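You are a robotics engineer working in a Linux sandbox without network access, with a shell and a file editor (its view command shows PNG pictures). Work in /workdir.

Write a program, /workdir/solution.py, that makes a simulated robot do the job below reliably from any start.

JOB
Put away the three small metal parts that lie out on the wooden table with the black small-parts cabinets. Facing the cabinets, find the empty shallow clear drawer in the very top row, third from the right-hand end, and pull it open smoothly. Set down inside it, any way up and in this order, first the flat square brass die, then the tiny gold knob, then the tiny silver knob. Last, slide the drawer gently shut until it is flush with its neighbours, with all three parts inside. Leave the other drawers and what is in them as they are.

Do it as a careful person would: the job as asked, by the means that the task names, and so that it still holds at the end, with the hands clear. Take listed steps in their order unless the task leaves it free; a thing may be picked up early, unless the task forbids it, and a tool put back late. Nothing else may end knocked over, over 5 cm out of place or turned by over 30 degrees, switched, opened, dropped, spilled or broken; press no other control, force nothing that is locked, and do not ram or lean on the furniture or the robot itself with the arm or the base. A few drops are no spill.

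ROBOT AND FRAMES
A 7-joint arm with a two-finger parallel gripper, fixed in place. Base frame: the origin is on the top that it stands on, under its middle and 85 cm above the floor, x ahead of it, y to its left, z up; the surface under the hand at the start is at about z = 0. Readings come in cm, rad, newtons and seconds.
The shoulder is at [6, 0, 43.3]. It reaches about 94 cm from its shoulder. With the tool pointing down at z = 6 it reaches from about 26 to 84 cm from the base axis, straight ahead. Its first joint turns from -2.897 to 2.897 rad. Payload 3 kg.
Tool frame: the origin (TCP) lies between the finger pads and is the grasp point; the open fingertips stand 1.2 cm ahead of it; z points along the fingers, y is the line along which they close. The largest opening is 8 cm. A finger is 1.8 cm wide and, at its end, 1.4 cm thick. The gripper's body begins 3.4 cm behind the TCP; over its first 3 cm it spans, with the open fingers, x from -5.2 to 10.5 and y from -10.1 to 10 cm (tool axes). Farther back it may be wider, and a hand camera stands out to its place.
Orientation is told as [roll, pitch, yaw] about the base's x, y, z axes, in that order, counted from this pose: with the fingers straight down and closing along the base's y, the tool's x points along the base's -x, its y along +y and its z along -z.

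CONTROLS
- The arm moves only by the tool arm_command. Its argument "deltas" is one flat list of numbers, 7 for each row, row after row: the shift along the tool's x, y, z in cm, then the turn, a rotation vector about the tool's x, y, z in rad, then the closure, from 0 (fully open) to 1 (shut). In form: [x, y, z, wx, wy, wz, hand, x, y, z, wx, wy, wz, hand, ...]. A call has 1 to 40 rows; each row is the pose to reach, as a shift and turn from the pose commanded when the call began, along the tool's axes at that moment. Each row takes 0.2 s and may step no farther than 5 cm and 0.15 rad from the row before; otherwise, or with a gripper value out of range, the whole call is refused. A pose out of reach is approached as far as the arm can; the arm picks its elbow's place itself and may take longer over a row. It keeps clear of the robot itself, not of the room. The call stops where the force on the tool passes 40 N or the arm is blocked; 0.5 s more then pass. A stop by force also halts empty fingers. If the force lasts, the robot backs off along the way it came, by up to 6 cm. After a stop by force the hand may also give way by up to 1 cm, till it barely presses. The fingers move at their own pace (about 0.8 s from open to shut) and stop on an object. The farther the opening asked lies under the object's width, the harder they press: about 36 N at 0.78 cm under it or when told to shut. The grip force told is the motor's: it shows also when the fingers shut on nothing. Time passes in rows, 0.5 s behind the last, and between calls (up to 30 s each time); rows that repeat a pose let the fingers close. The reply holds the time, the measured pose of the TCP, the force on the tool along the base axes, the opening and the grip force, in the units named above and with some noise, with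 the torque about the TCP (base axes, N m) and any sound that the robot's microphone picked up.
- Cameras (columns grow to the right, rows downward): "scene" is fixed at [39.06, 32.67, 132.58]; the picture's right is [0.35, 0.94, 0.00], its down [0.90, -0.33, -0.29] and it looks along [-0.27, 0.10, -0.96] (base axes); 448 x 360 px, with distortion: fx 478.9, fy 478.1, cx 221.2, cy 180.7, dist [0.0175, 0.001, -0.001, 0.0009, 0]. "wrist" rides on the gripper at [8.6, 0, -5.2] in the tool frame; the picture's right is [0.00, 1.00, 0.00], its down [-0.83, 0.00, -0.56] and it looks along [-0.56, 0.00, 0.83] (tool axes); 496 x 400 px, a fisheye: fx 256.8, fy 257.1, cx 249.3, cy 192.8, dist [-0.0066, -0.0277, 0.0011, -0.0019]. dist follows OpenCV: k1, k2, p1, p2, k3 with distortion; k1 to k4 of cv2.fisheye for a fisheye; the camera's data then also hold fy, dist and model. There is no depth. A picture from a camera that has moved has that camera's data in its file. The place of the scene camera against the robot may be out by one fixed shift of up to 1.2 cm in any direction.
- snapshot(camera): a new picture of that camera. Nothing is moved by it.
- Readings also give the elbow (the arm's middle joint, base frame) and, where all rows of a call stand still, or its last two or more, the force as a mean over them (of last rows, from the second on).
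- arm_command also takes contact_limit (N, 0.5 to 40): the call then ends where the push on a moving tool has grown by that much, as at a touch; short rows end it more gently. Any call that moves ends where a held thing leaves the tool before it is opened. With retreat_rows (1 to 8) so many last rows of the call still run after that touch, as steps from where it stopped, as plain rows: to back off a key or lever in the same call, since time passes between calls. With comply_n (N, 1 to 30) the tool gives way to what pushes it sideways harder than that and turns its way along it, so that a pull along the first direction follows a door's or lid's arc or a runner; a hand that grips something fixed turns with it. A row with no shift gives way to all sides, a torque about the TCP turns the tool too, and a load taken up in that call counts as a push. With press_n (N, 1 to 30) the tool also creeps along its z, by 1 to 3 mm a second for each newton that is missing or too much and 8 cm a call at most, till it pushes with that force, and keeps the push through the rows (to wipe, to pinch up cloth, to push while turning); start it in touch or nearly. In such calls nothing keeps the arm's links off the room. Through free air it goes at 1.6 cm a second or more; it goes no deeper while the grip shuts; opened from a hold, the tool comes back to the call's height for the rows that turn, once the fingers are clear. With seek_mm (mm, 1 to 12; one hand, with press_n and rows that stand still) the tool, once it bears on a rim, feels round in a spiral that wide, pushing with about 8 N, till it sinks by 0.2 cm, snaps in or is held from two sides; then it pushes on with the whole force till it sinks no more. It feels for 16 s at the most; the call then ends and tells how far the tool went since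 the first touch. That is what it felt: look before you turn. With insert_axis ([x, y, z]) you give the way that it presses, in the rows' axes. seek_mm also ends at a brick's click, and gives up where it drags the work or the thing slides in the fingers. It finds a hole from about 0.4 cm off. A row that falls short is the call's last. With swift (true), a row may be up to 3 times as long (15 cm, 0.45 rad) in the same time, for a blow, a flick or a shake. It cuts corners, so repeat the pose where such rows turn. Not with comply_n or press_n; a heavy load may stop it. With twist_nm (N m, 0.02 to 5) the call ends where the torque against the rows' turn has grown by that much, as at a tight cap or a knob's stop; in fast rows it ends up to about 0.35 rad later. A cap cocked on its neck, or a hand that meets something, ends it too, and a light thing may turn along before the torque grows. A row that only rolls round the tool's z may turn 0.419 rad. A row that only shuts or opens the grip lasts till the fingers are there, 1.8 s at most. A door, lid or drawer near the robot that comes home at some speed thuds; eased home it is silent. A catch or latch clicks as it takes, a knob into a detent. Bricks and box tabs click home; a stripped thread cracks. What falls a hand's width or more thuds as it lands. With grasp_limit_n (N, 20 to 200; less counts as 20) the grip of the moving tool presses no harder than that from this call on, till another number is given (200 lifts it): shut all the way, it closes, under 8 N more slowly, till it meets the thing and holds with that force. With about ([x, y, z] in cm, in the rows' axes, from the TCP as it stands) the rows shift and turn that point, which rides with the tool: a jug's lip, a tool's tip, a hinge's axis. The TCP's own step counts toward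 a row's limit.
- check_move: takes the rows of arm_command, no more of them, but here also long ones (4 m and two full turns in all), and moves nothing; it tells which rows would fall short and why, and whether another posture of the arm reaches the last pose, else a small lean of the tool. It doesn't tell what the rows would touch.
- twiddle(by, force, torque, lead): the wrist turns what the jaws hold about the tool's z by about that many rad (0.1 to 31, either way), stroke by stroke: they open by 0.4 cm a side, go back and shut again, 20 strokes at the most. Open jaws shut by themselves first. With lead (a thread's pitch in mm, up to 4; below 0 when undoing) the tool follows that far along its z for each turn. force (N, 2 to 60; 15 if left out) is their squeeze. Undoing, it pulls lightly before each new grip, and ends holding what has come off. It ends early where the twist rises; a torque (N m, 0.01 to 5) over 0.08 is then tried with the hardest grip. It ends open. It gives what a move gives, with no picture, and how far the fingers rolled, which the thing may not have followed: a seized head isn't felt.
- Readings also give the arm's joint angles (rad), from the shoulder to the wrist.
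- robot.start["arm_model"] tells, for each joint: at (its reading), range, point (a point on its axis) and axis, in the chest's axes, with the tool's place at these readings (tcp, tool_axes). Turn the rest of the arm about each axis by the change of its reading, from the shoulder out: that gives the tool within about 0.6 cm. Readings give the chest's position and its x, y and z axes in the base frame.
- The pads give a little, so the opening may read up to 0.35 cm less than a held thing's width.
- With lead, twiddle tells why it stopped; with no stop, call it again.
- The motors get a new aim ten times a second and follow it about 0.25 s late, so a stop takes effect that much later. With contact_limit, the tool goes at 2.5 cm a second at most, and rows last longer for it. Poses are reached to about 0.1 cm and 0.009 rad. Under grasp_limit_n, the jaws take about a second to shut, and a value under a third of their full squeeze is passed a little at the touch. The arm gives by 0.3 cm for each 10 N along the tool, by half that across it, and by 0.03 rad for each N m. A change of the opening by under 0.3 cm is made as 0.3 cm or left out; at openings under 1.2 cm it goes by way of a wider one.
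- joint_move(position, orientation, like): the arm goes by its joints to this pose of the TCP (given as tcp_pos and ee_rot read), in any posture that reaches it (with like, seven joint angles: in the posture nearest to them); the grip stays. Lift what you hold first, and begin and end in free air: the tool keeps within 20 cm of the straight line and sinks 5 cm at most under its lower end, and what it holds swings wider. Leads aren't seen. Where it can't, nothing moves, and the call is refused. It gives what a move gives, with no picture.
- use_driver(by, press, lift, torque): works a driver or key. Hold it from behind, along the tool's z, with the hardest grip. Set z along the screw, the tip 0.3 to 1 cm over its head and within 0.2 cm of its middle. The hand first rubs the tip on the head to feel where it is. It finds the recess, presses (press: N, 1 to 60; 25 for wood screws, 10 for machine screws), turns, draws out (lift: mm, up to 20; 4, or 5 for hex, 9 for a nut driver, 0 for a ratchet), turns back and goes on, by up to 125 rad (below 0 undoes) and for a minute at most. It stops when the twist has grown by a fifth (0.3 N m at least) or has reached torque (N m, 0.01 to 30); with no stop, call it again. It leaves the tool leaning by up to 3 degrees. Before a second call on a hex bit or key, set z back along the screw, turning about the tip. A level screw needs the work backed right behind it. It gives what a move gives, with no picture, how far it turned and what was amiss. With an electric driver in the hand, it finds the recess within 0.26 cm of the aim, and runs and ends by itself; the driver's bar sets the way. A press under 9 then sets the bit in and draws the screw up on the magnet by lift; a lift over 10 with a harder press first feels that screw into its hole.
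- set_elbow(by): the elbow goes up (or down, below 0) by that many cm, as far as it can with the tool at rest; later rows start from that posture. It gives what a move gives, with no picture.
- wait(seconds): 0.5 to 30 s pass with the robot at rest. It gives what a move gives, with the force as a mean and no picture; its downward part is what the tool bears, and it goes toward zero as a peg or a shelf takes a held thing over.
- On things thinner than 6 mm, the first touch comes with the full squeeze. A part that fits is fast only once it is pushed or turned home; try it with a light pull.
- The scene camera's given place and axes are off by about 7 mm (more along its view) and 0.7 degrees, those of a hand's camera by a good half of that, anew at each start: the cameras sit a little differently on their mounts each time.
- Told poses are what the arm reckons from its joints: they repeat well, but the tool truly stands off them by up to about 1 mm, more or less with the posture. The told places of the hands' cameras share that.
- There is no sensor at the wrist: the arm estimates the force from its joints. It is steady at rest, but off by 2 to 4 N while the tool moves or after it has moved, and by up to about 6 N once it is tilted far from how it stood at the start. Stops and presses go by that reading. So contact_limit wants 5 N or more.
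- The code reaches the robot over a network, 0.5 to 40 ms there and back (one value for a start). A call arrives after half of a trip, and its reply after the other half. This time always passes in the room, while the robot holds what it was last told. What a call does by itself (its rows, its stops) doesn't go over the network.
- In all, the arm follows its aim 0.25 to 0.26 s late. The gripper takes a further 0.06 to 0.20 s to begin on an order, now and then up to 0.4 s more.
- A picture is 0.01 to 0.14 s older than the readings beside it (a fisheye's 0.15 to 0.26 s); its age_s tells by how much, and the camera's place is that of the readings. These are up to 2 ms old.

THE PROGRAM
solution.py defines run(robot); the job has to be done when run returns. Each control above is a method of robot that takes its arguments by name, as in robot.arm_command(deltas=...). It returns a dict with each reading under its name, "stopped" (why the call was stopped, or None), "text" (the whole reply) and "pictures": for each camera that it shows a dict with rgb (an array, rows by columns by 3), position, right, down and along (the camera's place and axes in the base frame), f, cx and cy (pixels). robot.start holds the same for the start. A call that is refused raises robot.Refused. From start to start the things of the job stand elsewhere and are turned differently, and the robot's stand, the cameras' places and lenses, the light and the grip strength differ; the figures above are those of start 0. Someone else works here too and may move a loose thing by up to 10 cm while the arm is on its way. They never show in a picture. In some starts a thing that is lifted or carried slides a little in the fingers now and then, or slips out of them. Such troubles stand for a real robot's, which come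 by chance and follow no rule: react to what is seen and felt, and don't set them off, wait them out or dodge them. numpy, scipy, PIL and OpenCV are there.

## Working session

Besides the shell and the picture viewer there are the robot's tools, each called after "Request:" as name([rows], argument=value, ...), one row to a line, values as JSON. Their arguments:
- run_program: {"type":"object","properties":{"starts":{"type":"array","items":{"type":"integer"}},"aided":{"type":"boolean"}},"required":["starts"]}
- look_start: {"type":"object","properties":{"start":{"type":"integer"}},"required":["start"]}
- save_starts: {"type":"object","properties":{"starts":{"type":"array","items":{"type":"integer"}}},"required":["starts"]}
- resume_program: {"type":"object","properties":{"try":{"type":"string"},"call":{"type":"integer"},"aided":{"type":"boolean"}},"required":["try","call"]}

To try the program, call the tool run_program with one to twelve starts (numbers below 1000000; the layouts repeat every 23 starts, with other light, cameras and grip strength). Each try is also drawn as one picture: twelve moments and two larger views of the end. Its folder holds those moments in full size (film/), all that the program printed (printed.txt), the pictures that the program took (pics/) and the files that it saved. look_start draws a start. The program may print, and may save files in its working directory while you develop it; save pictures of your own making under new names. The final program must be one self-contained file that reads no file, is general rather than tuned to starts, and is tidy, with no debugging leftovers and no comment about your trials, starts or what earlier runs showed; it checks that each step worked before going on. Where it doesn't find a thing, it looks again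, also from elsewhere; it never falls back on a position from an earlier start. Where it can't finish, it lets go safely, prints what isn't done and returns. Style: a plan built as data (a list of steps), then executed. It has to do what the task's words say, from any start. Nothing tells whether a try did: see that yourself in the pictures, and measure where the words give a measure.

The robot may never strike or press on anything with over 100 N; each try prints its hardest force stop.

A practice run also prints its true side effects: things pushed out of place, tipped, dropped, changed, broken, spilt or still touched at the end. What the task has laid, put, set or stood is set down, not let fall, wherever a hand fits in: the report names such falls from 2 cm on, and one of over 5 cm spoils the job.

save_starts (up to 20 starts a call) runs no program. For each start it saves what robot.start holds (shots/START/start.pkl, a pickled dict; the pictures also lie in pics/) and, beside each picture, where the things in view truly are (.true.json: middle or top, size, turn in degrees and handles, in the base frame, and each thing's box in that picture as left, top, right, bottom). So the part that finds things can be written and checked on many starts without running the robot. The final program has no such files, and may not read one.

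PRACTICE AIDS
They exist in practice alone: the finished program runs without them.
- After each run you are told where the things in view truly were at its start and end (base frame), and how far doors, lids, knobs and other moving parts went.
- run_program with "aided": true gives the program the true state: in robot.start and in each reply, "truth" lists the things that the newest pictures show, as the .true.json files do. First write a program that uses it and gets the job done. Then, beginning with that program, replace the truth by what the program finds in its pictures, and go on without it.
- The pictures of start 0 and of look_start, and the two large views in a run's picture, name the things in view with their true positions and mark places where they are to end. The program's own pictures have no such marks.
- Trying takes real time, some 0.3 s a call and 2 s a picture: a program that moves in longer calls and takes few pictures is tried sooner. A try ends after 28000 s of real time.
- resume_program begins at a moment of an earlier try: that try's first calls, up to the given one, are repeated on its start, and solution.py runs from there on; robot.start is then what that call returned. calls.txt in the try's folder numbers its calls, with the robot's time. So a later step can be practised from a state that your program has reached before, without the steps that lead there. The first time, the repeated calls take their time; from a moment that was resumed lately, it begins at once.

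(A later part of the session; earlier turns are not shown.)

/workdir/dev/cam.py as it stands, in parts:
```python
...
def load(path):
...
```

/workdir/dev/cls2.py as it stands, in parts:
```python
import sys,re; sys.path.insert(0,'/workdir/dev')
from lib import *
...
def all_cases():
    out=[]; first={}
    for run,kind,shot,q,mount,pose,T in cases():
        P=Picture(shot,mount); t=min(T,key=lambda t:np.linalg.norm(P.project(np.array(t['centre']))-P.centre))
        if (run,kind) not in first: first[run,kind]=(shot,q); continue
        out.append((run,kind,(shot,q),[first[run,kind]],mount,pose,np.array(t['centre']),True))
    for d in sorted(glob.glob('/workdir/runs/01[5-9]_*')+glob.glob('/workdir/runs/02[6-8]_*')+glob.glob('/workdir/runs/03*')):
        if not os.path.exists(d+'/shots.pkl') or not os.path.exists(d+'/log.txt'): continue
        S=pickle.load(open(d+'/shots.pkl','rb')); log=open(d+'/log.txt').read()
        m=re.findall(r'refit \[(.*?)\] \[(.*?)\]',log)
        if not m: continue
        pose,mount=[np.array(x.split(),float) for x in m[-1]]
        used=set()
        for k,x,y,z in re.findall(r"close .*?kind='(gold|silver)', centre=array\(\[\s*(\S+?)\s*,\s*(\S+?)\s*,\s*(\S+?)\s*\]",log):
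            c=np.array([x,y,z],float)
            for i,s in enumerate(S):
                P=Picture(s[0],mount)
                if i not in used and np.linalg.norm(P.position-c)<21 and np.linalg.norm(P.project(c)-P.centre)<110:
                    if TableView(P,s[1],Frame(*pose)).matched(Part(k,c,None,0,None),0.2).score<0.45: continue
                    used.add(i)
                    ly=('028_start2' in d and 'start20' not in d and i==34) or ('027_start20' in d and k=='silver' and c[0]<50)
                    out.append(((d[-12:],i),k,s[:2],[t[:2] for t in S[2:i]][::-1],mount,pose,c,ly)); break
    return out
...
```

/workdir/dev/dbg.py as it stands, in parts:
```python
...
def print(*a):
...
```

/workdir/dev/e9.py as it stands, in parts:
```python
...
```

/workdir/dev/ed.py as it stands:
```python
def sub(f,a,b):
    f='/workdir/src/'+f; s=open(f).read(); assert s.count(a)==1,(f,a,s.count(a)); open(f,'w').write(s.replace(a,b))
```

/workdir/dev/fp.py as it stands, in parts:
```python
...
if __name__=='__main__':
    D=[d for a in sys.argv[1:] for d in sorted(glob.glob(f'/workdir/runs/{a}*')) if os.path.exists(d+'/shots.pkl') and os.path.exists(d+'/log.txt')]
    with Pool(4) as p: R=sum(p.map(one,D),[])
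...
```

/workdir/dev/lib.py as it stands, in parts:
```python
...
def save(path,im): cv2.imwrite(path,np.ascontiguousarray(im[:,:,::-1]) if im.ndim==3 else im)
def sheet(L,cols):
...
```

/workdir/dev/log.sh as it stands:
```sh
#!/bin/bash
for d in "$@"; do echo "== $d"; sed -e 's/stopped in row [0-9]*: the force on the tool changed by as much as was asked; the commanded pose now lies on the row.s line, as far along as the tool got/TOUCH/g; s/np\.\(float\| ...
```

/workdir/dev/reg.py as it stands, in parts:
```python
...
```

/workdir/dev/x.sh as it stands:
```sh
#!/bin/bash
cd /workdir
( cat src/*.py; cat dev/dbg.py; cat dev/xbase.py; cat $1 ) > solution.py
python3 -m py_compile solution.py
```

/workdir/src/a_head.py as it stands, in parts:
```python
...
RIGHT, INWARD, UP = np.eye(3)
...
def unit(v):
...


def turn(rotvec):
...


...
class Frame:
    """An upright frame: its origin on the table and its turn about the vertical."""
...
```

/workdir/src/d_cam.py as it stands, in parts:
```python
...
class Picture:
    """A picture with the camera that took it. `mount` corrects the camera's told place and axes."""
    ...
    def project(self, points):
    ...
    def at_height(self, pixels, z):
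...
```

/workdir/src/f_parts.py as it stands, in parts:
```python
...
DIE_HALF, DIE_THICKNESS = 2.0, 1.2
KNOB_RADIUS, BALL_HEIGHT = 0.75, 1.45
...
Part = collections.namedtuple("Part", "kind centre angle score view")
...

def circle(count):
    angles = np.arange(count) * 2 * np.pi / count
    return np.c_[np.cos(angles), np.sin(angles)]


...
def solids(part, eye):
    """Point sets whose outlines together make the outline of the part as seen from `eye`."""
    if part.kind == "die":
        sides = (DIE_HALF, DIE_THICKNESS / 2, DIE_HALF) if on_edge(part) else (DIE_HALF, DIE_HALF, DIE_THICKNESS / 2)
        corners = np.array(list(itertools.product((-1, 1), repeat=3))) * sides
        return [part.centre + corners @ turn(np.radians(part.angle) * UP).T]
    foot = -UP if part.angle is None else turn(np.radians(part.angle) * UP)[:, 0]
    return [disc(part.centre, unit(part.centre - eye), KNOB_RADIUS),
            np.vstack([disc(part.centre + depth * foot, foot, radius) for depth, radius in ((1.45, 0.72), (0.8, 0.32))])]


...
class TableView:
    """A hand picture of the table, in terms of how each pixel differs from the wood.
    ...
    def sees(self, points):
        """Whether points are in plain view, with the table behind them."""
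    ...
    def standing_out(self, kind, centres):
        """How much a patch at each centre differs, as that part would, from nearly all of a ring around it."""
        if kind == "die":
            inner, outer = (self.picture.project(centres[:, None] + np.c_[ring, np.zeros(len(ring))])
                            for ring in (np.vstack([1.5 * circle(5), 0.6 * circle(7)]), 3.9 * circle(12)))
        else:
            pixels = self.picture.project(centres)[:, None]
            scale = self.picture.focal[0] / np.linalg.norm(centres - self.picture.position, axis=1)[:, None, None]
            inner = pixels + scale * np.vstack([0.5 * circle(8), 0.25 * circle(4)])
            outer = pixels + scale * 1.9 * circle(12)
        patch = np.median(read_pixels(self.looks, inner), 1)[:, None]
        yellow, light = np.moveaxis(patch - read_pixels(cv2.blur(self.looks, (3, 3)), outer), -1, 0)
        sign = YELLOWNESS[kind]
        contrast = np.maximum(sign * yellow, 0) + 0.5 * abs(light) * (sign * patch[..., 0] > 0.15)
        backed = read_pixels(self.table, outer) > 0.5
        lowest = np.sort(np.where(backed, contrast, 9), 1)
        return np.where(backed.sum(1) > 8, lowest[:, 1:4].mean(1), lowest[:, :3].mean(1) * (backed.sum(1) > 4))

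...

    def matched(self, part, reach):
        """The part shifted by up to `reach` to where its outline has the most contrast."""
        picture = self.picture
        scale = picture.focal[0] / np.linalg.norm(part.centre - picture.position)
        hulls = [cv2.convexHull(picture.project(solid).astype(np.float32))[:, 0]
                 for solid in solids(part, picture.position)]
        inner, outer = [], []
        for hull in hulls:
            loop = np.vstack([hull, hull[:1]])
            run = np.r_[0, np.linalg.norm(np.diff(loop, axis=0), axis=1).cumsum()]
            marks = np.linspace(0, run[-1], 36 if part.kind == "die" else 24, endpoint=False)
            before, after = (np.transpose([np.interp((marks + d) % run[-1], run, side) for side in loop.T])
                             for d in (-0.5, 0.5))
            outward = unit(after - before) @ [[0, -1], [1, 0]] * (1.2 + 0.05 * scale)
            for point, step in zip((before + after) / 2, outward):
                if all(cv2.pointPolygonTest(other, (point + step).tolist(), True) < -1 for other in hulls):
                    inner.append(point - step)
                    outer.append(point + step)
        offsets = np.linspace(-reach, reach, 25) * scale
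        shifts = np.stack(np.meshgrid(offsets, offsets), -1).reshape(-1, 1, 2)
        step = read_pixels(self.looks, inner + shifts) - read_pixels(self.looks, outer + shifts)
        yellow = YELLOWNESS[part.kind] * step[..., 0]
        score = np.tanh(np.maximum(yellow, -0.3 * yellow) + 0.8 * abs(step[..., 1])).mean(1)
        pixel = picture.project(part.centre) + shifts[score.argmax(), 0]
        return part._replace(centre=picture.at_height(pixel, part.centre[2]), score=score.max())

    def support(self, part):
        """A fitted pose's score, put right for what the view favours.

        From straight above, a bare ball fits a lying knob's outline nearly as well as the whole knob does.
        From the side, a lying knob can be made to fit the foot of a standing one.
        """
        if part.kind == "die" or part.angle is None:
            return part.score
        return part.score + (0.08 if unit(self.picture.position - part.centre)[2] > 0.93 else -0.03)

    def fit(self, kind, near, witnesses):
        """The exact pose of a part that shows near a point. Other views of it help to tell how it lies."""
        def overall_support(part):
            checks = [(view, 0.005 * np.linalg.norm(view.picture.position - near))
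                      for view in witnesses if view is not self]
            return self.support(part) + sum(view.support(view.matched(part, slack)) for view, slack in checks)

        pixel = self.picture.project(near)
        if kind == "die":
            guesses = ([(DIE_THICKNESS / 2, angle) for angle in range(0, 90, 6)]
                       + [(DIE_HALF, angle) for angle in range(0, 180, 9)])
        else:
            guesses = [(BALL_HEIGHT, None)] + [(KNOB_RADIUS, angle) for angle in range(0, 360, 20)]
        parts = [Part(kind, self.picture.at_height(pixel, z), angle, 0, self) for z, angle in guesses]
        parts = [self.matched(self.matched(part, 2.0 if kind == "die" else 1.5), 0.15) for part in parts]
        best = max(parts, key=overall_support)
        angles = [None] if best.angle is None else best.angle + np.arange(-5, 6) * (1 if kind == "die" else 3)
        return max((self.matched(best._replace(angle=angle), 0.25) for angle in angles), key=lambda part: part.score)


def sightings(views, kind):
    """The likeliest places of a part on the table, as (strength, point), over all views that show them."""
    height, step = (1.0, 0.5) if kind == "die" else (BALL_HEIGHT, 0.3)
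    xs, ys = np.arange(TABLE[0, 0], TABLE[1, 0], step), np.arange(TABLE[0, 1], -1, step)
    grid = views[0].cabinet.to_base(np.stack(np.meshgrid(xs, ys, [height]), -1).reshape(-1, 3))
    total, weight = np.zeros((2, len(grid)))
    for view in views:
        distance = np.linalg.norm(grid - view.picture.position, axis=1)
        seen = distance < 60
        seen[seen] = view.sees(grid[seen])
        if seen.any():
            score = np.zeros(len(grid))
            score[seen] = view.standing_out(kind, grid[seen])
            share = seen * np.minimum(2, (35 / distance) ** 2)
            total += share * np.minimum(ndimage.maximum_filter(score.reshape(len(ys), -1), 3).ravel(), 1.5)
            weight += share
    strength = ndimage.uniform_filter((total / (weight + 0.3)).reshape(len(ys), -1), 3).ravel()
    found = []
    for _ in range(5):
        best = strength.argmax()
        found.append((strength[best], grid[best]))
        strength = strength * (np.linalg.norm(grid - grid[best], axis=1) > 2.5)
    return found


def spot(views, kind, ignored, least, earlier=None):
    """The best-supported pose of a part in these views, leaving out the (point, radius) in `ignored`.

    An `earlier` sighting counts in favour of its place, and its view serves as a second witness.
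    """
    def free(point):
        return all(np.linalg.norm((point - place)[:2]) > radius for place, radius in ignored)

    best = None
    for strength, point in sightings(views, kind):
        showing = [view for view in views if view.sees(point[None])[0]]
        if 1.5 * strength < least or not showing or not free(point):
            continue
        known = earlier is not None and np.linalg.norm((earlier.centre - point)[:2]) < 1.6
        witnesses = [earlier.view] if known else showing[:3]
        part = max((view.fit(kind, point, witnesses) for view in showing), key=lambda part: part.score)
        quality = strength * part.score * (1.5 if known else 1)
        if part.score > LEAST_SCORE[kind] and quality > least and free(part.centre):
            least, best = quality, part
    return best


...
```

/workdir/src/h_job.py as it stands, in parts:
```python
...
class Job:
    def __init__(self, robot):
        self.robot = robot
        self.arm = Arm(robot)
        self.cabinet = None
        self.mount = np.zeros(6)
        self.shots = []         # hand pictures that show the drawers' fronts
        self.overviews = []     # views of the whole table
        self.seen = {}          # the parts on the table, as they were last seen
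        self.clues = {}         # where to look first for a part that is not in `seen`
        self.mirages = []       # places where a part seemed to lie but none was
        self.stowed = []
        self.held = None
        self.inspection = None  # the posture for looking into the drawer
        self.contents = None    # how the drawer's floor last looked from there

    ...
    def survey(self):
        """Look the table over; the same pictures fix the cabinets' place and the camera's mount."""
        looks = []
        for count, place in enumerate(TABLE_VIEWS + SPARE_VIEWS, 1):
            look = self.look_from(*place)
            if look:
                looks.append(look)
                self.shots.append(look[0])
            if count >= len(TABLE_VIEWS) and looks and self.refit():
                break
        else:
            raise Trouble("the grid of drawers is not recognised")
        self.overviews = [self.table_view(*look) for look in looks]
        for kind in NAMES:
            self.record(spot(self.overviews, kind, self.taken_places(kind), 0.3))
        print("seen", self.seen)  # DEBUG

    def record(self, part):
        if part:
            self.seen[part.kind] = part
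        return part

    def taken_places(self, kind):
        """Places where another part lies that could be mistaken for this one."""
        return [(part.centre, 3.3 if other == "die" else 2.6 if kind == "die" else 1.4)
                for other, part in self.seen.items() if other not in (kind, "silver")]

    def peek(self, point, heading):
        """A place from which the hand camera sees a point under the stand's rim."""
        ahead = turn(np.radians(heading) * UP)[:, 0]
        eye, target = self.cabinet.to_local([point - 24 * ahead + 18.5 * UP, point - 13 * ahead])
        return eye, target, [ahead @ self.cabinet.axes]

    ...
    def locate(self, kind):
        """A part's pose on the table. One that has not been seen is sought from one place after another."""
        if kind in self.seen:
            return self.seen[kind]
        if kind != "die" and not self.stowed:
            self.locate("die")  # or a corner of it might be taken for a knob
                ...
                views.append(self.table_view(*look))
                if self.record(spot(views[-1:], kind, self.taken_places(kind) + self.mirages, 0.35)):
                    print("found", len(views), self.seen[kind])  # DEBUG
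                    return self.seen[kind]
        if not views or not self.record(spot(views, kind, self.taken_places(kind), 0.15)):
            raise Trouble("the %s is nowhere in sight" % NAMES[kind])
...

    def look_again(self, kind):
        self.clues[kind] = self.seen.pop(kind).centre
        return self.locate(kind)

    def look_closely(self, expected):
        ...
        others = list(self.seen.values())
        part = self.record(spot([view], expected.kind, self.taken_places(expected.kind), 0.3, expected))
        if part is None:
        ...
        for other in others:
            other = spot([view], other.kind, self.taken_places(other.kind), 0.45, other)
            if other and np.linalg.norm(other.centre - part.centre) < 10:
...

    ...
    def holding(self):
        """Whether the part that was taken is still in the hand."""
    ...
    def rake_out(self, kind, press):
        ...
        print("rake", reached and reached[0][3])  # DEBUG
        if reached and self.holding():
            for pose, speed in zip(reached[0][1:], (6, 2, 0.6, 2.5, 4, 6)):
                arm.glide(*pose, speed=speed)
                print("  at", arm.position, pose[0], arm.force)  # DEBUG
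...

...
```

View /tmp/s.png

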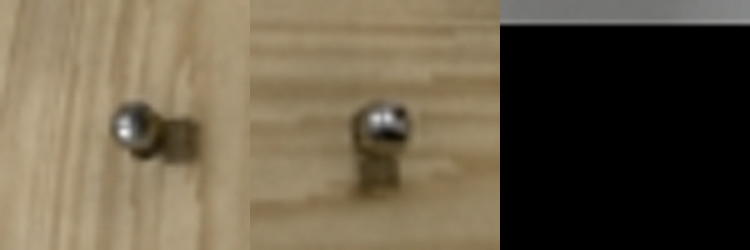

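```bash
cd /workdir && python3 - <<'EOF'
import sys
sys.path.insert(0,'dev')
from ed import sub
sub('f_parts.py','''    def matched(self, part, reach):''','''    def matched(self, part, reach, with_foot=True):''')
sub('f_parts.py','''                 for solid in solids(part, picture.position)]''','''                 for solid in solids(part, picture.position)[:1 + with_foot]]''')
sub('f_parts.py','''        pixel = self.picture.project(near)
        if kind == "die":
            guesses''','''        if kind == "die":
            reach = 2.0
            guesses''')
sub('f_parts.py','''        else:
            guesses = [(BALL_HEIGHT, None)] + [(KNOB_RADIUS, angle) for angle in range(0, 360, 20)]
        parts = [Part(kind, self.picture.at_height(pixel, z), angle, 0, self) for z, angle in guesses]
        parts = [self.matched(self.matched(part, 2.0 if kind == "die" else 1.5), 0.15) for part in parts]
        best = max(parts, key=overall_support)
''','''        else:
            near, reach = self.matched(Part(kind, near, None, 0, self), 1.5, with_foot=False).centre, 0.25
            guesses = [(BALL_HEIGHT, None)] + [(KNOB_RADIUS, angle) for angle in range(0, 360, 20)]
        pixel = self.picture.project(near)
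        best = max((self.matched(Part(kind, self.picture.at_height(pixel, z), angle, 0, self), reach)
                    for z, angle in guesses), key=overall_support)
''')
EOF
cat > dev/cls3.py <<'EOF'
from cls2 import *
def one(c):
    run,kind,(shot,q),earlier,mount,pose,near,ly=c
    V=TableView(Picture(shot,mount),q,Frame(*pose)); Ws=[]
    for s,qq in earlier:
        W=TableView(Picture(s,mount),qq,Frame(*pose)); dist=np.linalg.norm(W.picture.position-near)
        if dist<45 and W.sees(near[None])[0] and (isinstance(run,str) or W.matched(Part(kind,near,None,0,W),0.7).score>0.5): Ws=[W]; break
    near=near*(1,1,0)+1.45*UP
    b=V.fit(kind,near,Ws); a=V.fit(kind,near,[]); w=Ws[0].fit(kind,near,[]) if Ws else b
    bad=[(p.angle is not None)!=ly for p in (b,a,w)]
    return f'{str(run):22} {kind:6} ly={ly:d} {b.centre} {b.angle} {b.score:.2f} d={np.linalg.norm((b.centre-near)[:2]):.2f} {"WRONG" if bad[0] else ""} {"single" if bad[1] else ""} {"far" if bad[2] else ""}' if any(bad) or ly or np.linalg.norm((b.centre-near)[:2])>0.15 else ''
if __name__=='__main__':
    with Pool(4) as p: print('\n'.join(x for x in p.map(one,all_cases()) if x))
EOF
cd dev && python3 cls3.py; cd ..; python3 dev/reg.py 015 026 028
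```

```text
029_start1             gold   ly=1 [ 37.01 -33.82   0.75] 237 0.94 d=0.38   
029_start1             gold   ly=1 [ 36.95 -33.87   0.75] 237 0.92 d=0.34   
029_start1             gold   ly=1 [ 37.05 -33.9    0.75] 234 0.95 d=0.30   
029_start1             gold   ly=1 [ 37.07 -33.87   0.75] 237 0.87 d=0.34   
029_start1             gold   ly=1 [ 37.02 -33.89   0.75] 237 0.83 d=0.31   
029_start3             gold   ly=1 [48.81 10.94  0.75] 94 0.85 d=0.56   
029_start3             gold   ly=1 [48.86 10.91  0.75] 94 0.83 d=0.60   
029_start3             gold   ly=1 [48.81 10.99  0.75] 94 0.86 d=0.51   
029_start3             gold   ly=1 [48.84 11.06  0.75] 94 0.83 d=0.44   
029_start3             gold   ly=1 [48.84 10.94  0.75] 94 0.81 d=0.56   
029_start3             silver ly=1 [60.76  2.14  0.75] 123 0.39 d=0.44   
029_start3             silver ly=1 [60.66  2.04  0.75] 120 0.48 d=0.49   
029_start3             silver ly=1 [60.88  2.33  0.75] 134 0.40 d=0.42   
029_start3             silver ly=1 [60.5   2.9   0.75] 289 0.35 d=0.40   
029_start3             silver ly=1 [60.71  2.66  0.75] 134 0.35 d=0.26   
029_start9             gold   ly=1 [27.73 44.38  0.75] 212 0.84 d=0.60   
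029_start9             gold   ly=1 [27.57 44.08  0.75] 209 0.91 d=0.37   
029_start9             gold   ly=1 [27.79 43.99  0.75] 206 0.87 d=0.60   
029_start9             gold   ly=1 [27.89 44.27  0.75] 209 0.82 d=0.71   
029_start9             gold   ly=1 [27.79 44.29  0.75] 206 0.85 d=0.61   
('s/026_start6', 6)    silver ly=0 [11.7  10.6   0.75] 183 0.68 d=0.25 WRONG single 
('s/026_start7', 7)    gold   ly=0 [11.6  -8.29  0.75] 183 0.61 d=0.45 WRONG single 
('/027_start20', 26)   silver ly=1 [49.58  9.    0.75] 220 0.60 d=0.51   
('/028_start19', 6)    gold   ly=0 [11.73 -7.84  0.75] 177 0.60 d=0.48 WRONG single 
('/028_start19', 5)    silver ly=0 [31.16 -8.17  1.45] None 0.66 d=0.19   
('s/028_start2', 12)   gold   ly=0 [30.8   4.49  1.45] None 0.85 d=0.40   
('s/028_start2', 17)   gold   ly=0 [30.62  4.61  1.45] None 0.87 d=0.32   
('s/028_start2', 34)   silver ly=1 [21.44 11.18  0.75] 177 0.70 d=0.09   
015_start0 | die err 0.40 z 0.60 sc 0.87 | gold err 0.34 z 0.75 sc 0.79 | silver err 0.61 z 1.45 sc 0.60
015_start1 | die err 0.21 z 0.60 sc 0.81 | gold err 0.18 z 1.45 sc 0.86 | silver err 0.24 z 1.45 sc 0.78
015_start12 | die err 0.22 z 0.60 sc 0.86 | gold err 0.22 z 1.45 sc 0.81 | silver err 0.11 z 1.45 sc 0.81
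015_start18 | die err 0.16 z 0.60 sc 0.86 | gold err 0.19 z 1.45 sc 0.79 | silver err 0.07 z 1.45 sc 0.77
015_start9 | die err 0.38 z 0.60 sc 0.90 | gold err 0.66 z 0.75 sc 0.86 | silver err 0.44 z 1.45 sc 0.72
026_start20 | die err 0.13 z 0.60 sc 0.83 | gold err 1.21 z 0.75 sc 0.78 | silver err 0.24 z 1.45 sc 0.63
026_start6 | die err 0.18 z 0.60 sc 0.85 | gold err 0.21 z 1.45 sc 0.83 | silver err 0.41 z 1.45 sc 0.90
026_start7 | die err 0.20 z 0.60 sc 0.87 | gold err 0.24 z 1.45 sc 0.70 | silver err 0.16 z 1.45 sc 0.82
028_start19 | die err 0.10 z 0.60 sc 0.82 | gold err 0.10 z 1.45 sc 0.72 | silver err 0.04 z 1.45 sc 0.72
028_start2 | die err 0.20 z 0.60 sc 0.85 | gold err 0.18 z 1.45 sc 0.89 | silver err 0.82 z 0.75 sc 0.79
028_start5 | die err 0.41 z 0.60 sc 0.88 | gold err 0.16 z 1.45 sc 0.93 | silver err 0.28 z 1.45 sc 0.62
028_start66 | die err 0.17 z 0.60 sc 0.80 | gold none | silver err 0.22 z 1.45 sc 0.58
```

```bash
cd /workdir && python3 - <<'EOF'
import sys
sys.path.insert(0,'dev')
from ed import sub
sub('f_parts.py','''    def matched(self, part, reach, with_foot=True):''','''    def matched(self, part, reach):''')
sub('f_parts.py','''                 for solid in solids(part, picture.position)[:1 + with_foot]]''','''                 for solid in solids(part, picture.position)]''')
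s=open('src/f_parts.py').read()
a=s.index('    def support(self, part):'); b=s.index('def sightings(')
s=s[:a]+'''    def support(self, part):
        """A fitted pose's score, put right for what the view favours.

        A bare ball fits a lying knob's outline nearly as well as the whole knob does. On the other hand,
        a knob that lies with its foot toward the camera can be made to fit a standing one.
        """
        if part.kind == "die" or part.angle is None:
            return part.score
        feet_apart = np.cross(foot_of(part) + UP, unit(self.picture.position - part.centre))
        return part.score + np.interp(np.linalg.norm(feet_apart), (0.5, 0.9), (-0.08, 0.08))

    def fit(self, kind, near, witnesses, tumbled):
        """The exact pose of a part that shows near a point. Other views help to tell how a `tumbled` one lies."""
        def overall_support(part):
            checks = [(view, 0.005 * np.linalg.norm(view.picture.position - near))
                      for view in witnesses if tumbled and view is not self]
            return self.support(part) + sum(view.support(view.matched(part, slack)) for view, slack in checks)

        if kind == "die":
            guesses = [(DIE_THICKNESS / 2, angle) for angle in range(0, 90, 6)]
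            guesses += [(DIE_HALF, angle) for angle in range(0, 180, 9) if tumbled]
        else:
            guesses = [(BALL_HEIGHT, None)] + [(KNOB_RADIUS, angle) for angle in range(0, 360, 20) if tumbled]
        pixel = self.picture.project(near)
        parts = [Part(kind, self.picture.at_height(pixel, z), angle, 0, self) for z, angle in guesses]
        parts = [self.matched(self.matched(part, 2.0 if kind == "die" else 1.5), 0.15) for part in parts]
        best = max(parts, key=overall_support)
        angles = [None] if best.angle is None else best.angle + np.arange(-5, 6) * (1 if kind == "die" else 3)
        return max((self.matched(best._replace(angle=angle), 0.25) for angle in angles), key=lambda part: part.score)


'''+s[b:]
open('src/f_parts.py','w').write(s)
sub('f_parts.py','''    foot = -UP if part.angle is None else turn(np.radians(part.angle) * UP)[:, 0]
''','''    foot = foot_of(part)
''')
sub('f_parts.py','''def circle(count):''','''def foot_of(knob):
    return -UP if knob.angle is None else turn(np.radians(knob.angle) * UP)[:, 0]


def circle(count):''')
sub('f_parts.py','''def spot(views, kind, ignored, least, earlier=None):''','''def spot(views, kind, least, ignored, tumbled, earlier):''')
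sub('f_parts.py','''view.fit(kind, point, witnesses) for''','''view.fit(kind, point, witnesses, tumbled) for''')
s=open('src/h_job.py').read()
a=s.index('    def record(self, part):'); b=s.index('    def peek(')
s=s[:a]+'''    def record(self, part):
        if part:
            self.seen[part.kind] = part
        return part

    def seek(self, views, kind, least, earlier=None, ignored=()):
        """A part's pose in these views, away from the other parts that could be mistaken for it."""
        taken = [(part.centre, 3.3 if other == "die" else 2.6 if kind == "die" else 1.4)
                 for other, part in self.seen.items() if other not in (kind, "silver")]
        return spot(views, kind, least, [*taken, *ignored], kind in self.handled, earlier)

'''+s[b:]
open('src/h_job.py','w').write(s)
sub('h_job.py','''spot(self.overviews, kind, self.taken_places(kind), 0.3)''','''self.seek(self.overviews, kind, 0.3)''')
sub('h_job.py','''spot(views[-1:], kind, self.taken_places(kind) + self.mirages, 0.35)''','''self.seek(views[-1:], kind, 0.35, ignored=self.mirages)''')
sub('h_job.py','''spot(views, kind, self.taken_places(kind), 0.15)''','''self.seek(views, kind, 0.15)''')
sub('h_job.py','''spot([view], expected.kind, self.taken_places(expected.kind), 0.3, expected)''','''self.seek([view], expected.kind, 0.3, expected)''')
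sub('h_job.py','''spot([view], other.kind, self.taken_places(other.kind), 0.45, other)''','''self.seek([view], other.kind, 0.45, other)''')
sub('h_job.py','''        self.stowed = []
''','''        self.handled = set()    # the parts that have been touched, and so may lie any way up
        self.stowed = []
''')
sub('h_job.py','''        self.clues[kind] = self.seen.pop(kind).centre
        arm.closure''','''        self.clues[kind] = self.seen.pop(kind).centre
        self.handled.add(kind)
        arm.closure''')
sub('h_job.py','''        if reached and self.holding():
''','''        if reached and self.holding():
            self.handled.add(kind)
''')
EOF
sed -i 's/V.fit(kind,near,Ws); a=V.fit(kind,near,\[\]); w=Ws\[0\].fit(kind,near,\[\])/V.fit(kind,near,Ws,True); a=V.fit(kind,near,[],True); w=Ws[0].fit(kind,near,[],True)/' dev/cls3.py
sed -i "s/p=spot(V,k,\(.*\),0.3)/p=spot(V,k,0.3,\1,False,None)/" dev/reg.py
cd dev && python3 cls3.py; cd ..; python3 dev/reg.py 015 026 028
```

```text
029_start1             gold   ly=1 [ 37.   -33.82   0.75] 237 0.94 d=0.38   
029_start1             gold   ly=1 [ 37.01 -33.89   0.75] 234 0.92 d=0.31   
029_start1             gold   ly=1 [ 37.04 -33.9    0.75] 234 0.95 d=0.30   
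029_start1             gold   ly=1 [ 37.07 -33.89   0.75] 237 0.87 d=0.32   
029_start1             gold   ly=1 [ 37.01 -33.88   0.75] 237 0.83 d=0.32   
029_start3             gold   ly=1 [48.81 10.93  0.75] 94 0.85 d=0.57   
029_start3             gold   ly=1 [48.85 10.91  0.75] 94 0.83 d=0.59   
029_start3             gold   ly=1 [48.79 10.98  0.75] 94 0.86 d=0.52   
029_start3             gold   ly=1 [48.83 11.06  0.75] 94 0.83 d=0.44   
029_start3             gold   ly=1 [48.84 10.93  0.75] 94 0.81 d=0.57   
029_start3             silver ly=1 [60.83  2.12  0.75] 123 0.38 d=0.50   
029_start3             silver ly=1 [60.66  2.04  0.75] 120 0.48 d=0.48   
029_start3             silver ly=1 [60.7   2.05  0.75] 120 0.43 d=0.49   
029_start3             silver ly=1 [60.71  2.07  0.75] 117 0.46 d=0.48   
029_start3             silver ly=1 [60.52  1.81  0.75] 109 0.38 d=0.69   
029_start9             gold   ly=1 [27.74 44.39  0.75] 212 0.84 d=0.61   
029_start9             gold   ly=1 [27.58 44.07  0.75] 209 0.91 d=0.38   
029_start9             gold   ly=1 [27.78 43.98  0.75] 206 0.87 d=0.59   
029_start9             gold   ly=1 [27.89 44.28  0.75] 209 0.82 d=0.72   
029_start9             gold   ly=1 [27.79 44.28  0.75] 206 0.85 d=0.61   
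('/015_start12', 8)    gold   ly=0 [  0.2  -21.84   1.45] None 0.93 d=0.04   far
('/015_start18', 10)   silver ly=0 [36.5  12.14  1.45] None 0.59 d=0.12   far
('s/015_start9', 7)    gold   ly=0 [22.41 19.11  1.45] None 0.93 d=0.04   far
('s/026_start6', 6)    silver ly=0 [11.7  10.59  0.75] 183 0.68 d=0.26 WRONG  far
('s/026_start6', 14)   silver ly=0 [30.01  5.94  1.45] None 0.67 d=0.03   far
('s/026_start7', 7)    gold   ly=0 [11.59 -8.3   0.75] 183 0.61 d=0.43 WRONG single far
('s/026_start7', 10)   silver ly=0 [16.59  4.06  0.75] 186 0.71 d=0.47 WRONG single far
('/027_start20', 24)   silver ly=0 [53.98 11.92  1.45] None 0.71 d=0.01   far
('/027_start20', 26)   silver ly=1 [49.56  9.03  0.75] 223 0.60 d=0.51   
('/028_start19', 6)    gold   ly=0 [11.71 -7.84  0.75] 177 0.60 d=0.45 WRONG  far
('/028_start19', 5)    silver ly=0 [31.15 -8.16  1.45] None 0.66 d=0.18   far
('s/028_start2', 12)   gold   ly=0 [30.79  4.48  1.45] None 0.85 d=0.39   
('s/028_start2', 17)   gold   ly=0 [30.63  4.6   1.45] None 0.87 d=0.31   
('s/028_start2', 32)   silver ly=0 [17.03 11.38  1.45] None 0.64 d=0.05  single 
('s/028_start2', 34)   silver ly=1 [21.43 11.18  0.75] 177 0.70 d=0.08   
('s/028_start5', 12)   silver ly=0 [53.37  2.66  1.45] None 0.70 d=0.01  single 
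('/028_start66', 17)   gold   ly=0 [16.84  9.56  1.45] None 0.81 d=0.02   far
('/028_start66', 19)   silver ly=0 [53.79 11.49  0.75] 31 0.61 d=0.49 WRONG single far
015_start0 | die err 0.40 z 0.60 sc 0.87 | gold err 0.55 z 1.45 sc 0.80 | silver err 0.59 z 1.45 sc 0.60
015_start1 | die err 0.21 z 0.60 sc 0.81 | gold err 0.18 z 1.45 sc 0.86 | silver err 0.22 z 1.45 sc 0.79
015_start12 | die err 0.22 z 0.60 sc 0.86 | gold err 0.24 z 1.45 sc 0.81 | silver err 0.10 z 1.45 sc 0.81
015_start18 | die err 0.17 z 0.60 sc 0.86 | gold err 0.19 z 1.45 sc 0.79 | silver err 0.07 z 1.45 sc 0.77
015_start9 | die err 0.38 z 0.60 sc 0.90 | gold err 0.36 z 1.45 sc 0.88 | silver err 0.42 z 1.45 sc 0.72
026_start20 | die err 0.14 z 0.60 sc 0.83 | gold err 0.29 z 1.45 sc 0.74 | silver err 0.28 z 1.45 sc 0.63
026_start6 | die err 0.19 z 0.60 sc 0.85 | gold err 0.23 z 1.45 sc 0.83 | silver err 0.39 z 1.45 sc 0.90
026_start7 | die err 0.21 z 0.60 sc 0.87 | gold err 0.24 z 1.45 sc 0.70 | silver err 0.15 z 1.45 sc 0.82
028_start19 | die err 0.09 z 0.60 sc 0.82 | gold err 0.09 z 1.45 sc 0.72 | silver err 0.04 z 1.45 sc 0.71
028_start2 | die err 0.20 z 0.60 sc 0.85 | gold err 0.19 z 1.45 sc 0.89 | silver err 0.42 z 1.45 sc 0.77
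028_start5 | die err 0.40 z 0.60 sc 0.89 | gold err 0.15 z 1.45 sc 0.93 | silver err 0.29 z 1.45 sc 0.62
028_start66 | die err 0.16 z 0.60 sc 0.80 | gold none | silver err 0.24 z 1.45 sc 0.58
```

```bash
cd /workdir && sed -i 's/(0.5, 0.9), (-0.08, 0.08)/(0.75, 0.95), (-0.08, 0.07)/' src/f_parts.py && cd dev && python3 cls3.py | grep -c ly=1; python3 cls3.py | grep "WRONG\|single"; cd ..; dev/x.sh dev/e9.py
```

```text
22
('s/026_start6', 6)    silver ly=0 [11.7  10.59  0.75] 183 0.68 d=0.26 WRONG  far
('s/026_start7', 7)    gold   ly=0 [11.15 -8.29  1.45] None 0.66 d=0.07  single far
('s/026_start7', 10)   silver ly=0 [16.59  4.06  0.75] 186 0.71 d=0.47 WRONG single far
('/028_start19', 6)    gold   ly=0 [11.71 -7.84  0.75] 177 0.60 d=0.45 WRONG  far
('s/028_start5', 12)   silver ly=0 [53.37  2.66  1.45] None 0.70 d=0.01  single 
('/028_start66', 19)   silver ly=0 [53.79 11.49  0.75] 31 0.61 d=0.49 WRONG  far
```

Request:
run_program(starts=[3,13,22], aided=true)

```text
start 3: the program ran to its end; ended at 276 s after 168 calls; force stops 0; side effects: none; picture: runs/030_start3/film.png
truly, at the start (base frame, cm): third top second small parts cabinet drawer middle [40.2, 39.5, 54.9], slid to 0.0 (shut 0.0, open 12.5); brass die middle [38.2, -3.5, 0.6], turned 38.0 degrees; third top second small parts cabinet drawer inside top [40.2, 39.7, 53.2], turned 0.0 degrees; lid knob middle [29.4, -6.2, 1.1], turned 80.0 degrees; lid knob middle [25.9, 8.9, 1.1], turned -74.0 degrees; third top third small parts cabinet drawer middle [49.9, 39.5, 54.9], slid to 0.0 (shut 0.0, open 12.5); lid knob middle [49.9, 39.6, 54.3], turned 180.0 degrees; third top right small parts cabinet drawer middle [59.6, 39.5, 54.9], slid to 0.0 (shut 0.0, open 12.5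)
truly, at the end (base frame, cm): third top second small parts cabinet drawer middle [40.2, 39.5, 54.9], slid to -0.0 (shut 0.0, open 12.5); third top left small parts cabinet drawer middle [30.5, 39.5, 54.9], slid to 0.0 (shut 0.0, open 12.5); third top third small parts cabinet drawer middle [49.9, 39.5, 54.9], slid to 0.0 (shut 0.0, open 12.5); third second second small parts cabinet drawer middle [40.2, 39.5, 47.6], slid to 0.0 (shut 0.0, open 12.5); third second left small parts cabinet drawer middle [30.5, 39.5, 47.6], slid to 0.0 (shut 0.0, open 12.5); third second third small parts cabinet drawer middle [49.9, 39.5, 47.6], slid to 0.0 (shut 0.0, open 12.5); third top right small parts cabinet drawer middle [59.6, 39.5, 54.9], slid to 0.0 (shut 0.0, open 12.5); third third second small parts cabinet drawer middle [40.2, 39.5, 40.3], slid to 0.0 (shut 0.0, open 12.5); third third left small parts cabinet drawer middle [30.5, 39.5, 40.3], slid to 0.0 (shut 0.0, open 12.5); third third third small parts cabinet drawer middle [49.9, 39.5, 40.3], slid to 0.0 (shut 0.0, open 12.5); third second right small parts cabinet drawer middle [59.6, 39.5, 47.6], slid to 0.0 (shut 0.0, open 12.5); fourth top right small parts cabinet drawer middle [14.6, 39.5, 54.9], slid to 0.0 (shut 0.0, open 12.5); fourth second right small parts cabinet drawer middle [14.6, 39.5, 47.6], slid to 0.0 (shut 0.0, open 12.5); third third right small parts cabinet drawer middle [59.6, 39.5, 40.3], slid to 0.0 (shut 0.0, open 12.5); third bottom second small parts cabinet drawer middle [40.2, 39.5, 33.0], slid to 0.0 (shut 0.0, open 12.5); third bottom left small parts cabinet drawer middle [30.5, 39.5, 33.0], slid to 0.0 (shut 0.0, open 12.5)
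truly, parts that move: third top second small parts cabinet drawer slides from 0 (shut) to 125 (open) mm: 0 at the start, 0 to 122.9 on the way, -0 at the end; third top third small parts cabinet drawer slides from 0 (shut) to 125 (open) mm: 0 at the start, 0 to 0 on the way, 0 at the end; third top right small parts cabinet drawer slides from 0 (shut) to 125 (open) mm: 0 at the start, 0 to 0 on the way, 0 at the end; third second third small parts cabinet drawer slides from 0 (shut) to 125 (open) mm: 0 at the start, 0 to 0 on the way, 0 at the end; third second second small parts cabinet drawer slides from 0 (shut) to 125 (open) mm: 0 at the start, 0 to 0 on the way, 0 at the end; third second right small parts cabinet drawer slides from 0 (shut) to 125 (open) mm: 0 at the start, 0 to 0 on the way, 0 at the end; third third third small parts cabinet drawer slides from 0 (shut) to 125 (open) mm: 0 at the start, 0 to 0 on the way, 0 at the end; third third second small parts cabinet drawer slides from 0 (shut) to 125 (open) mm: 0 at the start, 0 to 0 on the way, 0 at the end
The three parts are in the drawer, and it is shut.

start 13: the program ran to its end; ended at 270 s after 165 calls; force stops 0; side effects: none; picture: runs/030_start13/film.png
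truly, at the start (base frame, cm): third top second small parts cabinet drawer middle [39.5, -30.1, 54.9], slid to 0.0 (shut 0.0, open 12.5); brass die middle [5.0, -33.3, 0.6], turned -160.0 degrees; lid knob middle [11.6, -20.8, 1.1], turned -138.0 degrees; lid knob middle [6.8, -39.7, 1.1], turned 9.0 degrees; third top left small parts cabinet drawer middle [39.5, -20.4, 54.9], slid to 0.0 (shut 0.0, open 12.5); fourth top right small parts cabinet drawer middle [39.5, -4.5, 54.9], slid to 0.0 (shut 0.0, open 12.5); third top third small parts cabinet drawer middle [39.5, -39.8, 54.9], slid to 0.0 (shut 0.0, open 12.5); third second left small parts cabinet drawer middle [39.5, -20.4, 47.6], slid to 0.0 (shut 0.0, open 12.5); third second second small parts cabinet drawer middle [39.5, -30.1, 47.6], slid to 0.0 (shut 0.0, open 12.5); fourth top third small parts cabinet drawer middle [39.5, 5.2, 54.9], slid to 0.0 (shut 0.0, open 12.5); fourth second right small parts cabinet drawer middle [39.5, -4.5, 47.6], slid to 0.0 (shut 0.0, open 12.5); third second third small parts cabinet drawer middle [39.5, -39.8, 47.6], slid to 0.0 (shut 0.0, open 12.5); third top right small parts cabinet drawer middle [39.5, -49.5, 54.9], slid to 0.0 (shut 0.0, open 12.5); third third left small parts cabinet drawer middle [39.5, -20.4, 40.3], slid to 0.0 (shut 0.0, open 12.5); third third second small parts cabinet drawer middle [39.5, -30.1, 40.3], slid to 0.0 (shut 0.0, open 12.5); fourth second third small parts cabinet drawer middle [39.5, 5.2, 47.6], slid to 0.0 (shut 0.0, open 12.5)
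truly, at the end (base frame, cm): third top second small parts cabinet drawer middle [39.5, -30.1, 54.9], slid to -0.0 (shut 0.0, open 12.5); lid knob middle [33.7, -30.1, 53.9], turned 175.0 degrees; third top third small parts cabinet drawer middle [39.5, -39.8, 54.9], slid to 0.0 (shut 0.0, open 12.5); third top left small parts cabinet drawer middle [39.5, -20.4, 54.9], slid to 0.0 (shut 0.0, open 12.5); third second second small parts cabinet drawer middle [39.5, -30.1, 47.6], slid to 0.0 (shut 0.0, open 12.5); third second third small parts cabinet drawer middle [39.5, -39.8, 47.6], slid to 0.0 (shut 0.0, open 12.5); third second left small parts cabinet drawer middle [39.5, -20.4, 47.6], slid to 0.0 (shut 0.0, open 12.5); third top right small parts cabinet drawer middle [39.5, -49.5, 54.9], slid to 0.0 (shut 0.0, open 12.5); third third second small parts cabinet drawer middle [39.5, -30.1, 40.3], slid to 0.0 (shut 0.0, open 12.5); third third third small parts cabinet drawer middle [39.5, -39.8, 40.3], slid to 0.0 (shut 0.0, open 12.5); third third left small parts cabinet drawer middle [39.5, -20.4, 40.3], slid to 0.0 (shut 0.0, open 12.5); third second right small parts cabinet drawer middle [39.5, -49.5, 47.6], slid to 0.0 (shut 0.0, open 12.5); fourth top right small parts cabinet drawer middle [39.5, -4.5, 54.9], slid to 0.0 (shut 0.0, open 12.5); third third right small parts cabinet drawer middle [39.5, -49.5, 40.3], slid to 0.0 (shut 0.0, open 12.5); third bottom second small parts cabinet drawer middle [39.5, -30.1, 33.0], slid to 0.0 (shut 0.0, open 12.5); fourth second right small parts cabinet drawer middle [39.5, -4.5, 47.6], slid to 0.0 (shut 0.0, open 12.5)
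truly, parts that move: third top second small parts cabinet drawer slides from 0 (shut) to 125 (open) mm: 0 at the start, 0 to 123 on the way, -0 at the end; third top left small parts cabinet drawer slides from 0 (shut) to 125 (open) mm: 0 at the start, 0 to 0 on the way, 0 at the end; fourth top right small parts cabinet drawer slides from 0 (shut) to 125 (open) mm: 0 at the start, 0 to 0 on the way, 0 at the end; third top third small parts cabinet drawer slides from 0 (shut) to 125 (open) mm: 0 at the start, 0 to 0 on the way, 0 at the end; third second left small parts cabinet drawer slides from 0 (shut) to 125 (open) mm: 0 at the start, 0 to 0 on the way, 0 at the end; third second second small parts cabinet drawer slides from 0 (shut) to 125 (open) mm: 0 at the start, 0 to 0 on the way, 0 at the end; fourth top third small parts cabinet drawer slides from 0 (shut) to 125 (open) mm: 0 at the start, 0 to 0 on the way, 0 at the end; fourth second right small parts cabinet drawer slides from 0 (shut) to 125 (open) mm: 0 at the start, 0 to 0 on the way, 0 at the end
The three parts are in the drawer, and it is shut.

start 22: the program ran to its end; ended at 260 s after 160 calls; force stops 0; side effects: none; picture: runs/030_start22/film.png
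truly, at the start (base frame, cm): third top second small parts cabinet drawer middle [35.2, 39.5, 54.9], slid to 0.0 (shut 0.0, open 12.5); brass die middle [29.6, 7.8, 0.6], turned -137.0 degrees; third top second small parts cabinet drawer inside top [35.2, 39.6, 53.2], turned 0.0 degrees; lid knob middle [38.5, 7.9, 1.1], turned -44.0 degrees; lid knob middle [23.3, 8.2, 1.1], turned 159.0 degrees
truly, at the end (base frame, cm): third top second small parts cabinet drawer middle [35.2, 39.5, 54.9], slid to 0.0 (shut 0.0, open 12.5); third top left small parts cabinet drawer middle [25.5, 39.5, 54.9], slid to 0.0 (shut 0.0, open 12.5); third top third small parts cabinet drawer middle [44.9, 39.5, 54.9], slid to 0.0 (shut 0.0, open 12.5); third second second small parts cabinet drawer middle [35.2, 39.5, 47.6], slid to 0.0 (shut 0.0, open 12.5); third second left small parts cabinet drawer middle [25.5, 39.5, 47.6], slid to 0.0 (shut 0.0, open 12.5); third second third small parts cabinet drawer middle [44.9, 39.5, 47.6], slid to 0.0 (shut 0.0, open 12.5); third top right small parts cabinet drawer middle [54.6, 39.5, 54.9], slid to 0.0 (shut 0.0, open 12.5); third third second small parts cabinet drawer middle [35.2, 39.5, 40.3], slid to 0.0 (shut 0.0, open 12.5); third third left small parts cabinet drawer middle [25.5, 39.5, 40.3], slid to 0.0 (shut 0.0, open 12.5); third third third small parts cabinet drawer middle [44.9, 39.5, 40.3], slid to 0.0 (shut 0.0, open 12.5); third second right small parts cabinet drawer middle [54.6, 39.5, 47.6], slid to 0.0 (shut 0.0, open 12.5); fourth top right small parts cabinet drawer middle [9.6, 39.5, 54.9], slid to 0.0 (shut 0.0, open 12.5); third third right small parts cabinet drawer middle [54.6, 39.5, 40.3], slid to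 0.0 (shut 0.0, open 12.5); fourth second right small parts cabinet drawer middle [9.6, 39.5, 47.6], slid to 0.0 (shut 0.0, open 12.5); third bottom second small parts cabinet drawer middle [35.2, 39.5, 33.0], slid to 0.0 (shut 0.0, open 12.5); third bottom left small parts cabinet drawer middle [25.5, 39.5, 33.0], slid to 0.0 (shut 0.0, open 12.5)
truly, parts that move: third top second small parts cabinet drawer slides from 0 (shut) to 125 (open) mm: 0 at the start, 0 to 122.2 on the way, 0 at the end; third top third small parts cabinet drawer slides from 0 (shut) to 125 (open) mm: 0 at the start, 0 to 0 on the way, 0 at the end; third top right small parts cabinet drawer slides from 0 (shut) to 125 (open) mm: 0 at the start, 0 to 0 on the way, 0 at the end; third second third small parts cabinet drawer slides from 0 (shut) to 125 (open) mm: 0 at the start, 0 to 0 on the way, 0 at the end; third second right small parts cabinet drawer slides from 0 (shut) to 125 (open) mm: 0 at the start, 0 to 0 on the way, 0 at the end; third second second small parts cabinet drawer slides from 0 (shut) to 125 (open) mm: 0 at the start, 0 to 0 on the way, 0 at the end; third third third small parts cabinet drawer slides from 0 (shut) to 125 (open) mm: 0 at the start, 0 to 0 on the way, 0 at the end; third third right small parts cabinet drawer slides from 0 (shut) to 125 (open) mm: 0 at the start, 0 to 0 on the way, 0 at the end
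The three parts are in the drawer, and it is shut.
```

```bash
cd /workdir; dev/log.sh 030_start3 030_start13 030_start22 | grep -v "^refit\|^feel\|^tab\|^pulled\|^seen\|^carried" | sed 's/Grasp(heading=//; s/skew=0, reach=0.5//; s/, view=//' | cut -c1-130
cat > dev/drawer.py <<'EOF'
import sys; sys.path.insert(0,'/workdir/dev')
from lib import *
L=[]
for d in [d for a in sys.argv[1:] for d in sorted(glob.glob(f'/workdir/runs/{a}*'))]:
    S=pickle.load(open(d+'/shots.pkl','rb'))
    I=[s for s in S if s[0]['position'][2]>62 and s[0]['along'][2]<-0.6]
    for s in I[-1:]:
        im=cv2.resize(s[0]['rgb'][30:290,140:360],(220,260)); cv2.putText(im,d.split('/')[-1],(3,14),0,0.5,(255,255,0),1); L.append(im)
save('/tmp/s.png',sheet(L,min(6,len(L))))
EOF
python3 dev/drawer.py 030 028
```

```text
== 030_start3
beside 'die', ([38.26, -3.63,  0.6 ]), angle=(38), score=(0.79))
close (502.10), tilt=0, ) 'gold', ([29.47, -6.31,  1.45]), angle=None, score=(0.90))
grip 1.42 None [29.42 -6.38  1.95] [29.47 -6.31  1.95]
lift 1.42 None
lowered [ 0.04 -0.02 -0.03] 1.42 None
found 1 'gold', ([59.82,  2.2 ,  0.75]), angle=(26), score=(0.89))
close (-133.75), tilt=0, ) 'silver', ([25.88,  8.75,  1.45]), angle=None, score=(0.71))
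grip 1.37 None [25.85  8.78  1.97] [25.88  8.75  1.95]
lift 1.37 None
lowered [ 0.04 -0.01  0.02] 1.37 None
found 1 'silver', ([48.61, 10.18,  0.75]), angle=(94), score=(0.66))
changed False
close (218), tilt=33, ) 'die', ([38.18, -3.68,  0.6 ]), angle=(38), score=(0.89))
grip 3.96 None [39.04 -3.04  1.73] [39.03 -3.01  1.75]
lift 3.96 None
lowered [ 0.01  0.01 -0.02] 3.96 None
changed 19.29
close (206), tilt=0, ) 'gold', ([59.83,  2.24,  0.75]), angle=(23), score=(0.94))
grip 1.39 None [59.83  2.21  1.61] [59.83  2.24  1.65]
lift 1.39 None
lowered [-0.04  0.01 -0.  ] 1.39 None
changed 3.33
close (184), tilt=0, ) 'silver', ([48.67, 10.25,  0.75]), angle=(88), score=(0.67))
grip 2.11 None [48.69 10.25  1.42] [48.67 10.25  1.45]
lift 2.11 None
lowered [0.04 0.09 0.17] 2.11 None
changed 2.94
  ~ 268.9 ['heard: click']
The three parts are in the drawer, and it is shut.
== 030_start13
close (105.15), tilt=33, ) 'gold', ([ 11.63, -20.68,   1.45]), angle=None, score=(0.86))
grip 1.39 None [ 11.66 -20.92   1.9 ] [ 11.7  -20.94   1.87]
lift 1.39 None
lowered [0.01 0.   0.  ] 1.39 None
found 1 'gold', ([  2.92, -50.04,   0.75]), angle=(194), score=(0.87))
beside 'die', ([  4.95, -33.2 ,   0.6 ]), angle=(20), score=(0.90))
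close (90.87), tilt=0, ) 'silver', ([  6.7 , -39.62,   1.45]), angle=None, score=(0.62))
grip 1.39 None [  6.71 -39.57   1.97] [  6.7  -39.62   1.95]
lift 1.39 None
lowered [ 0.06  0.01 -0.03] 1.39 None
found 1 'silver', ([ 12.19, -31.78,   0.75]), angle=(120), score=(0.64))
changed False
mismatch [-1.79  0.    0.15  2.21  0.38  0.92 -0.37] [ 0.1   0.   -0.1  -0.01  0.    0.01  0.  ]
beside 'silver', ([ 12.39, -31.83,   0.75]), angle=(120), score=(0.65))
close (20), tilt=33, ) 'die', ([  4.84, -33.13,   0.6 ]), angle=(20), score=(0.77))
grip 3.98 None [  3.76 -33.52   1.73] [  3.81 -33.5    1.75]
lift 3.98 None
lowered [ 0.03 -0.04  0.08] 3.98 None
changed 19.33
close (464), tilt=0, ) 'gold', ([  2.82, -50.03,   0.75]), angle=(200), score=(0.91))
grip 2.07 None [  2.81 -50.03   1.73] [  2.82 -50.03   1.65]
lift 2.07 None
lowered [-0.1   0.02 -0.03] 2.07 None
changed 3.0
close (120), tilt=0, ) 'silver', ([ 12.11, -30.69,   0.75]), angle=(280), score=(0.55))
close (460), tilt=0, ) 'silver', ([ 12.02, -30.65,   0.75]), angle=(280), score=(0.52))
grip 1.39 None [ 11.95 -30.64   1.52] [ 12.02 -30.65   1.45]
lift 1.39 None
lowered [-0.03  0.01  0.01] 1.39 None
changed 3.69
  ~ 263.5 ['heard: click']
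The three parts are in the drawer, and it is shut.
== 030_start22
beside 'die', ([29.37,  7.77,  0.6 ]), angle=(42), score=(0.81))
close (-166.38), tilt=0, ) 'gold', ([38.3 ,  7.84,  1.45]), angle=None, score=(0.80))
grip 0.0 None [38.3   7.86  1.9 ] [38.3   7.84  1.95]
lift 3.8 None
found 1 'gold', ([42.03,  4.07,  1.45]), angle=None, score=(0.86))
beside 'die', ([29.47,  7.83,  0.6 ]), angle=(43), score=(0.93))
close (-19.42), tilt=0, ) 'silver', ([23.19,  8.15,  1.45]), angle=None, score=(0.73))
grip 1.39 None [23.2   8.16  2.01] [23.19  8.15  1.95]
lift 1.39 None
lowered [0.05 0.05 0.05] 1.39 None
found 1 'silver', ([54.59,  1.9 ,  1.45]), angle=None, score=(0.58))
changed False
close (133), tilt=33, ) 'die', ([29.37,  7.76,  0.6 ]), angle=(43), score=(0.90))
grip 3.96 None [30.14  6.92  2.01] [30.11  6.96  1.95]
lift 3.96 None
lowered [ 0.   -0.    0.25] 3.96 None
changed 19.08
close (-173.55), tilt=18, ) 'gold', ([41.97,  4.02,  1.45]), angle=None, score=(0.87))
grip 1.39 None [42.15  4.03  1.91] [42.12  4.04  1.93]
lift 1.39 None
lowered [ 0.01 -0.04 -0.02] 1.39 None
changed 2.71
close (-177.76), tilt=0, ) 'silver', ([54.61,  2.09,  0.75]), angle=(294), score=(0.50))
close (564), tilt=0, ) 'silver', ([54.47,  2.02,  0.75]), angle=(303), score=(0.51))
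grip 2.08 None [54.44  2.07  1.63] [54.47  2.02  1.65]
lift 2.08 None
lowered [ 0.04  0.08 -0.04] 2.08 None
changed 2.57
  ~ 253.5 ['heard: click']
The three parts are in the drawer, and it is shut.
```

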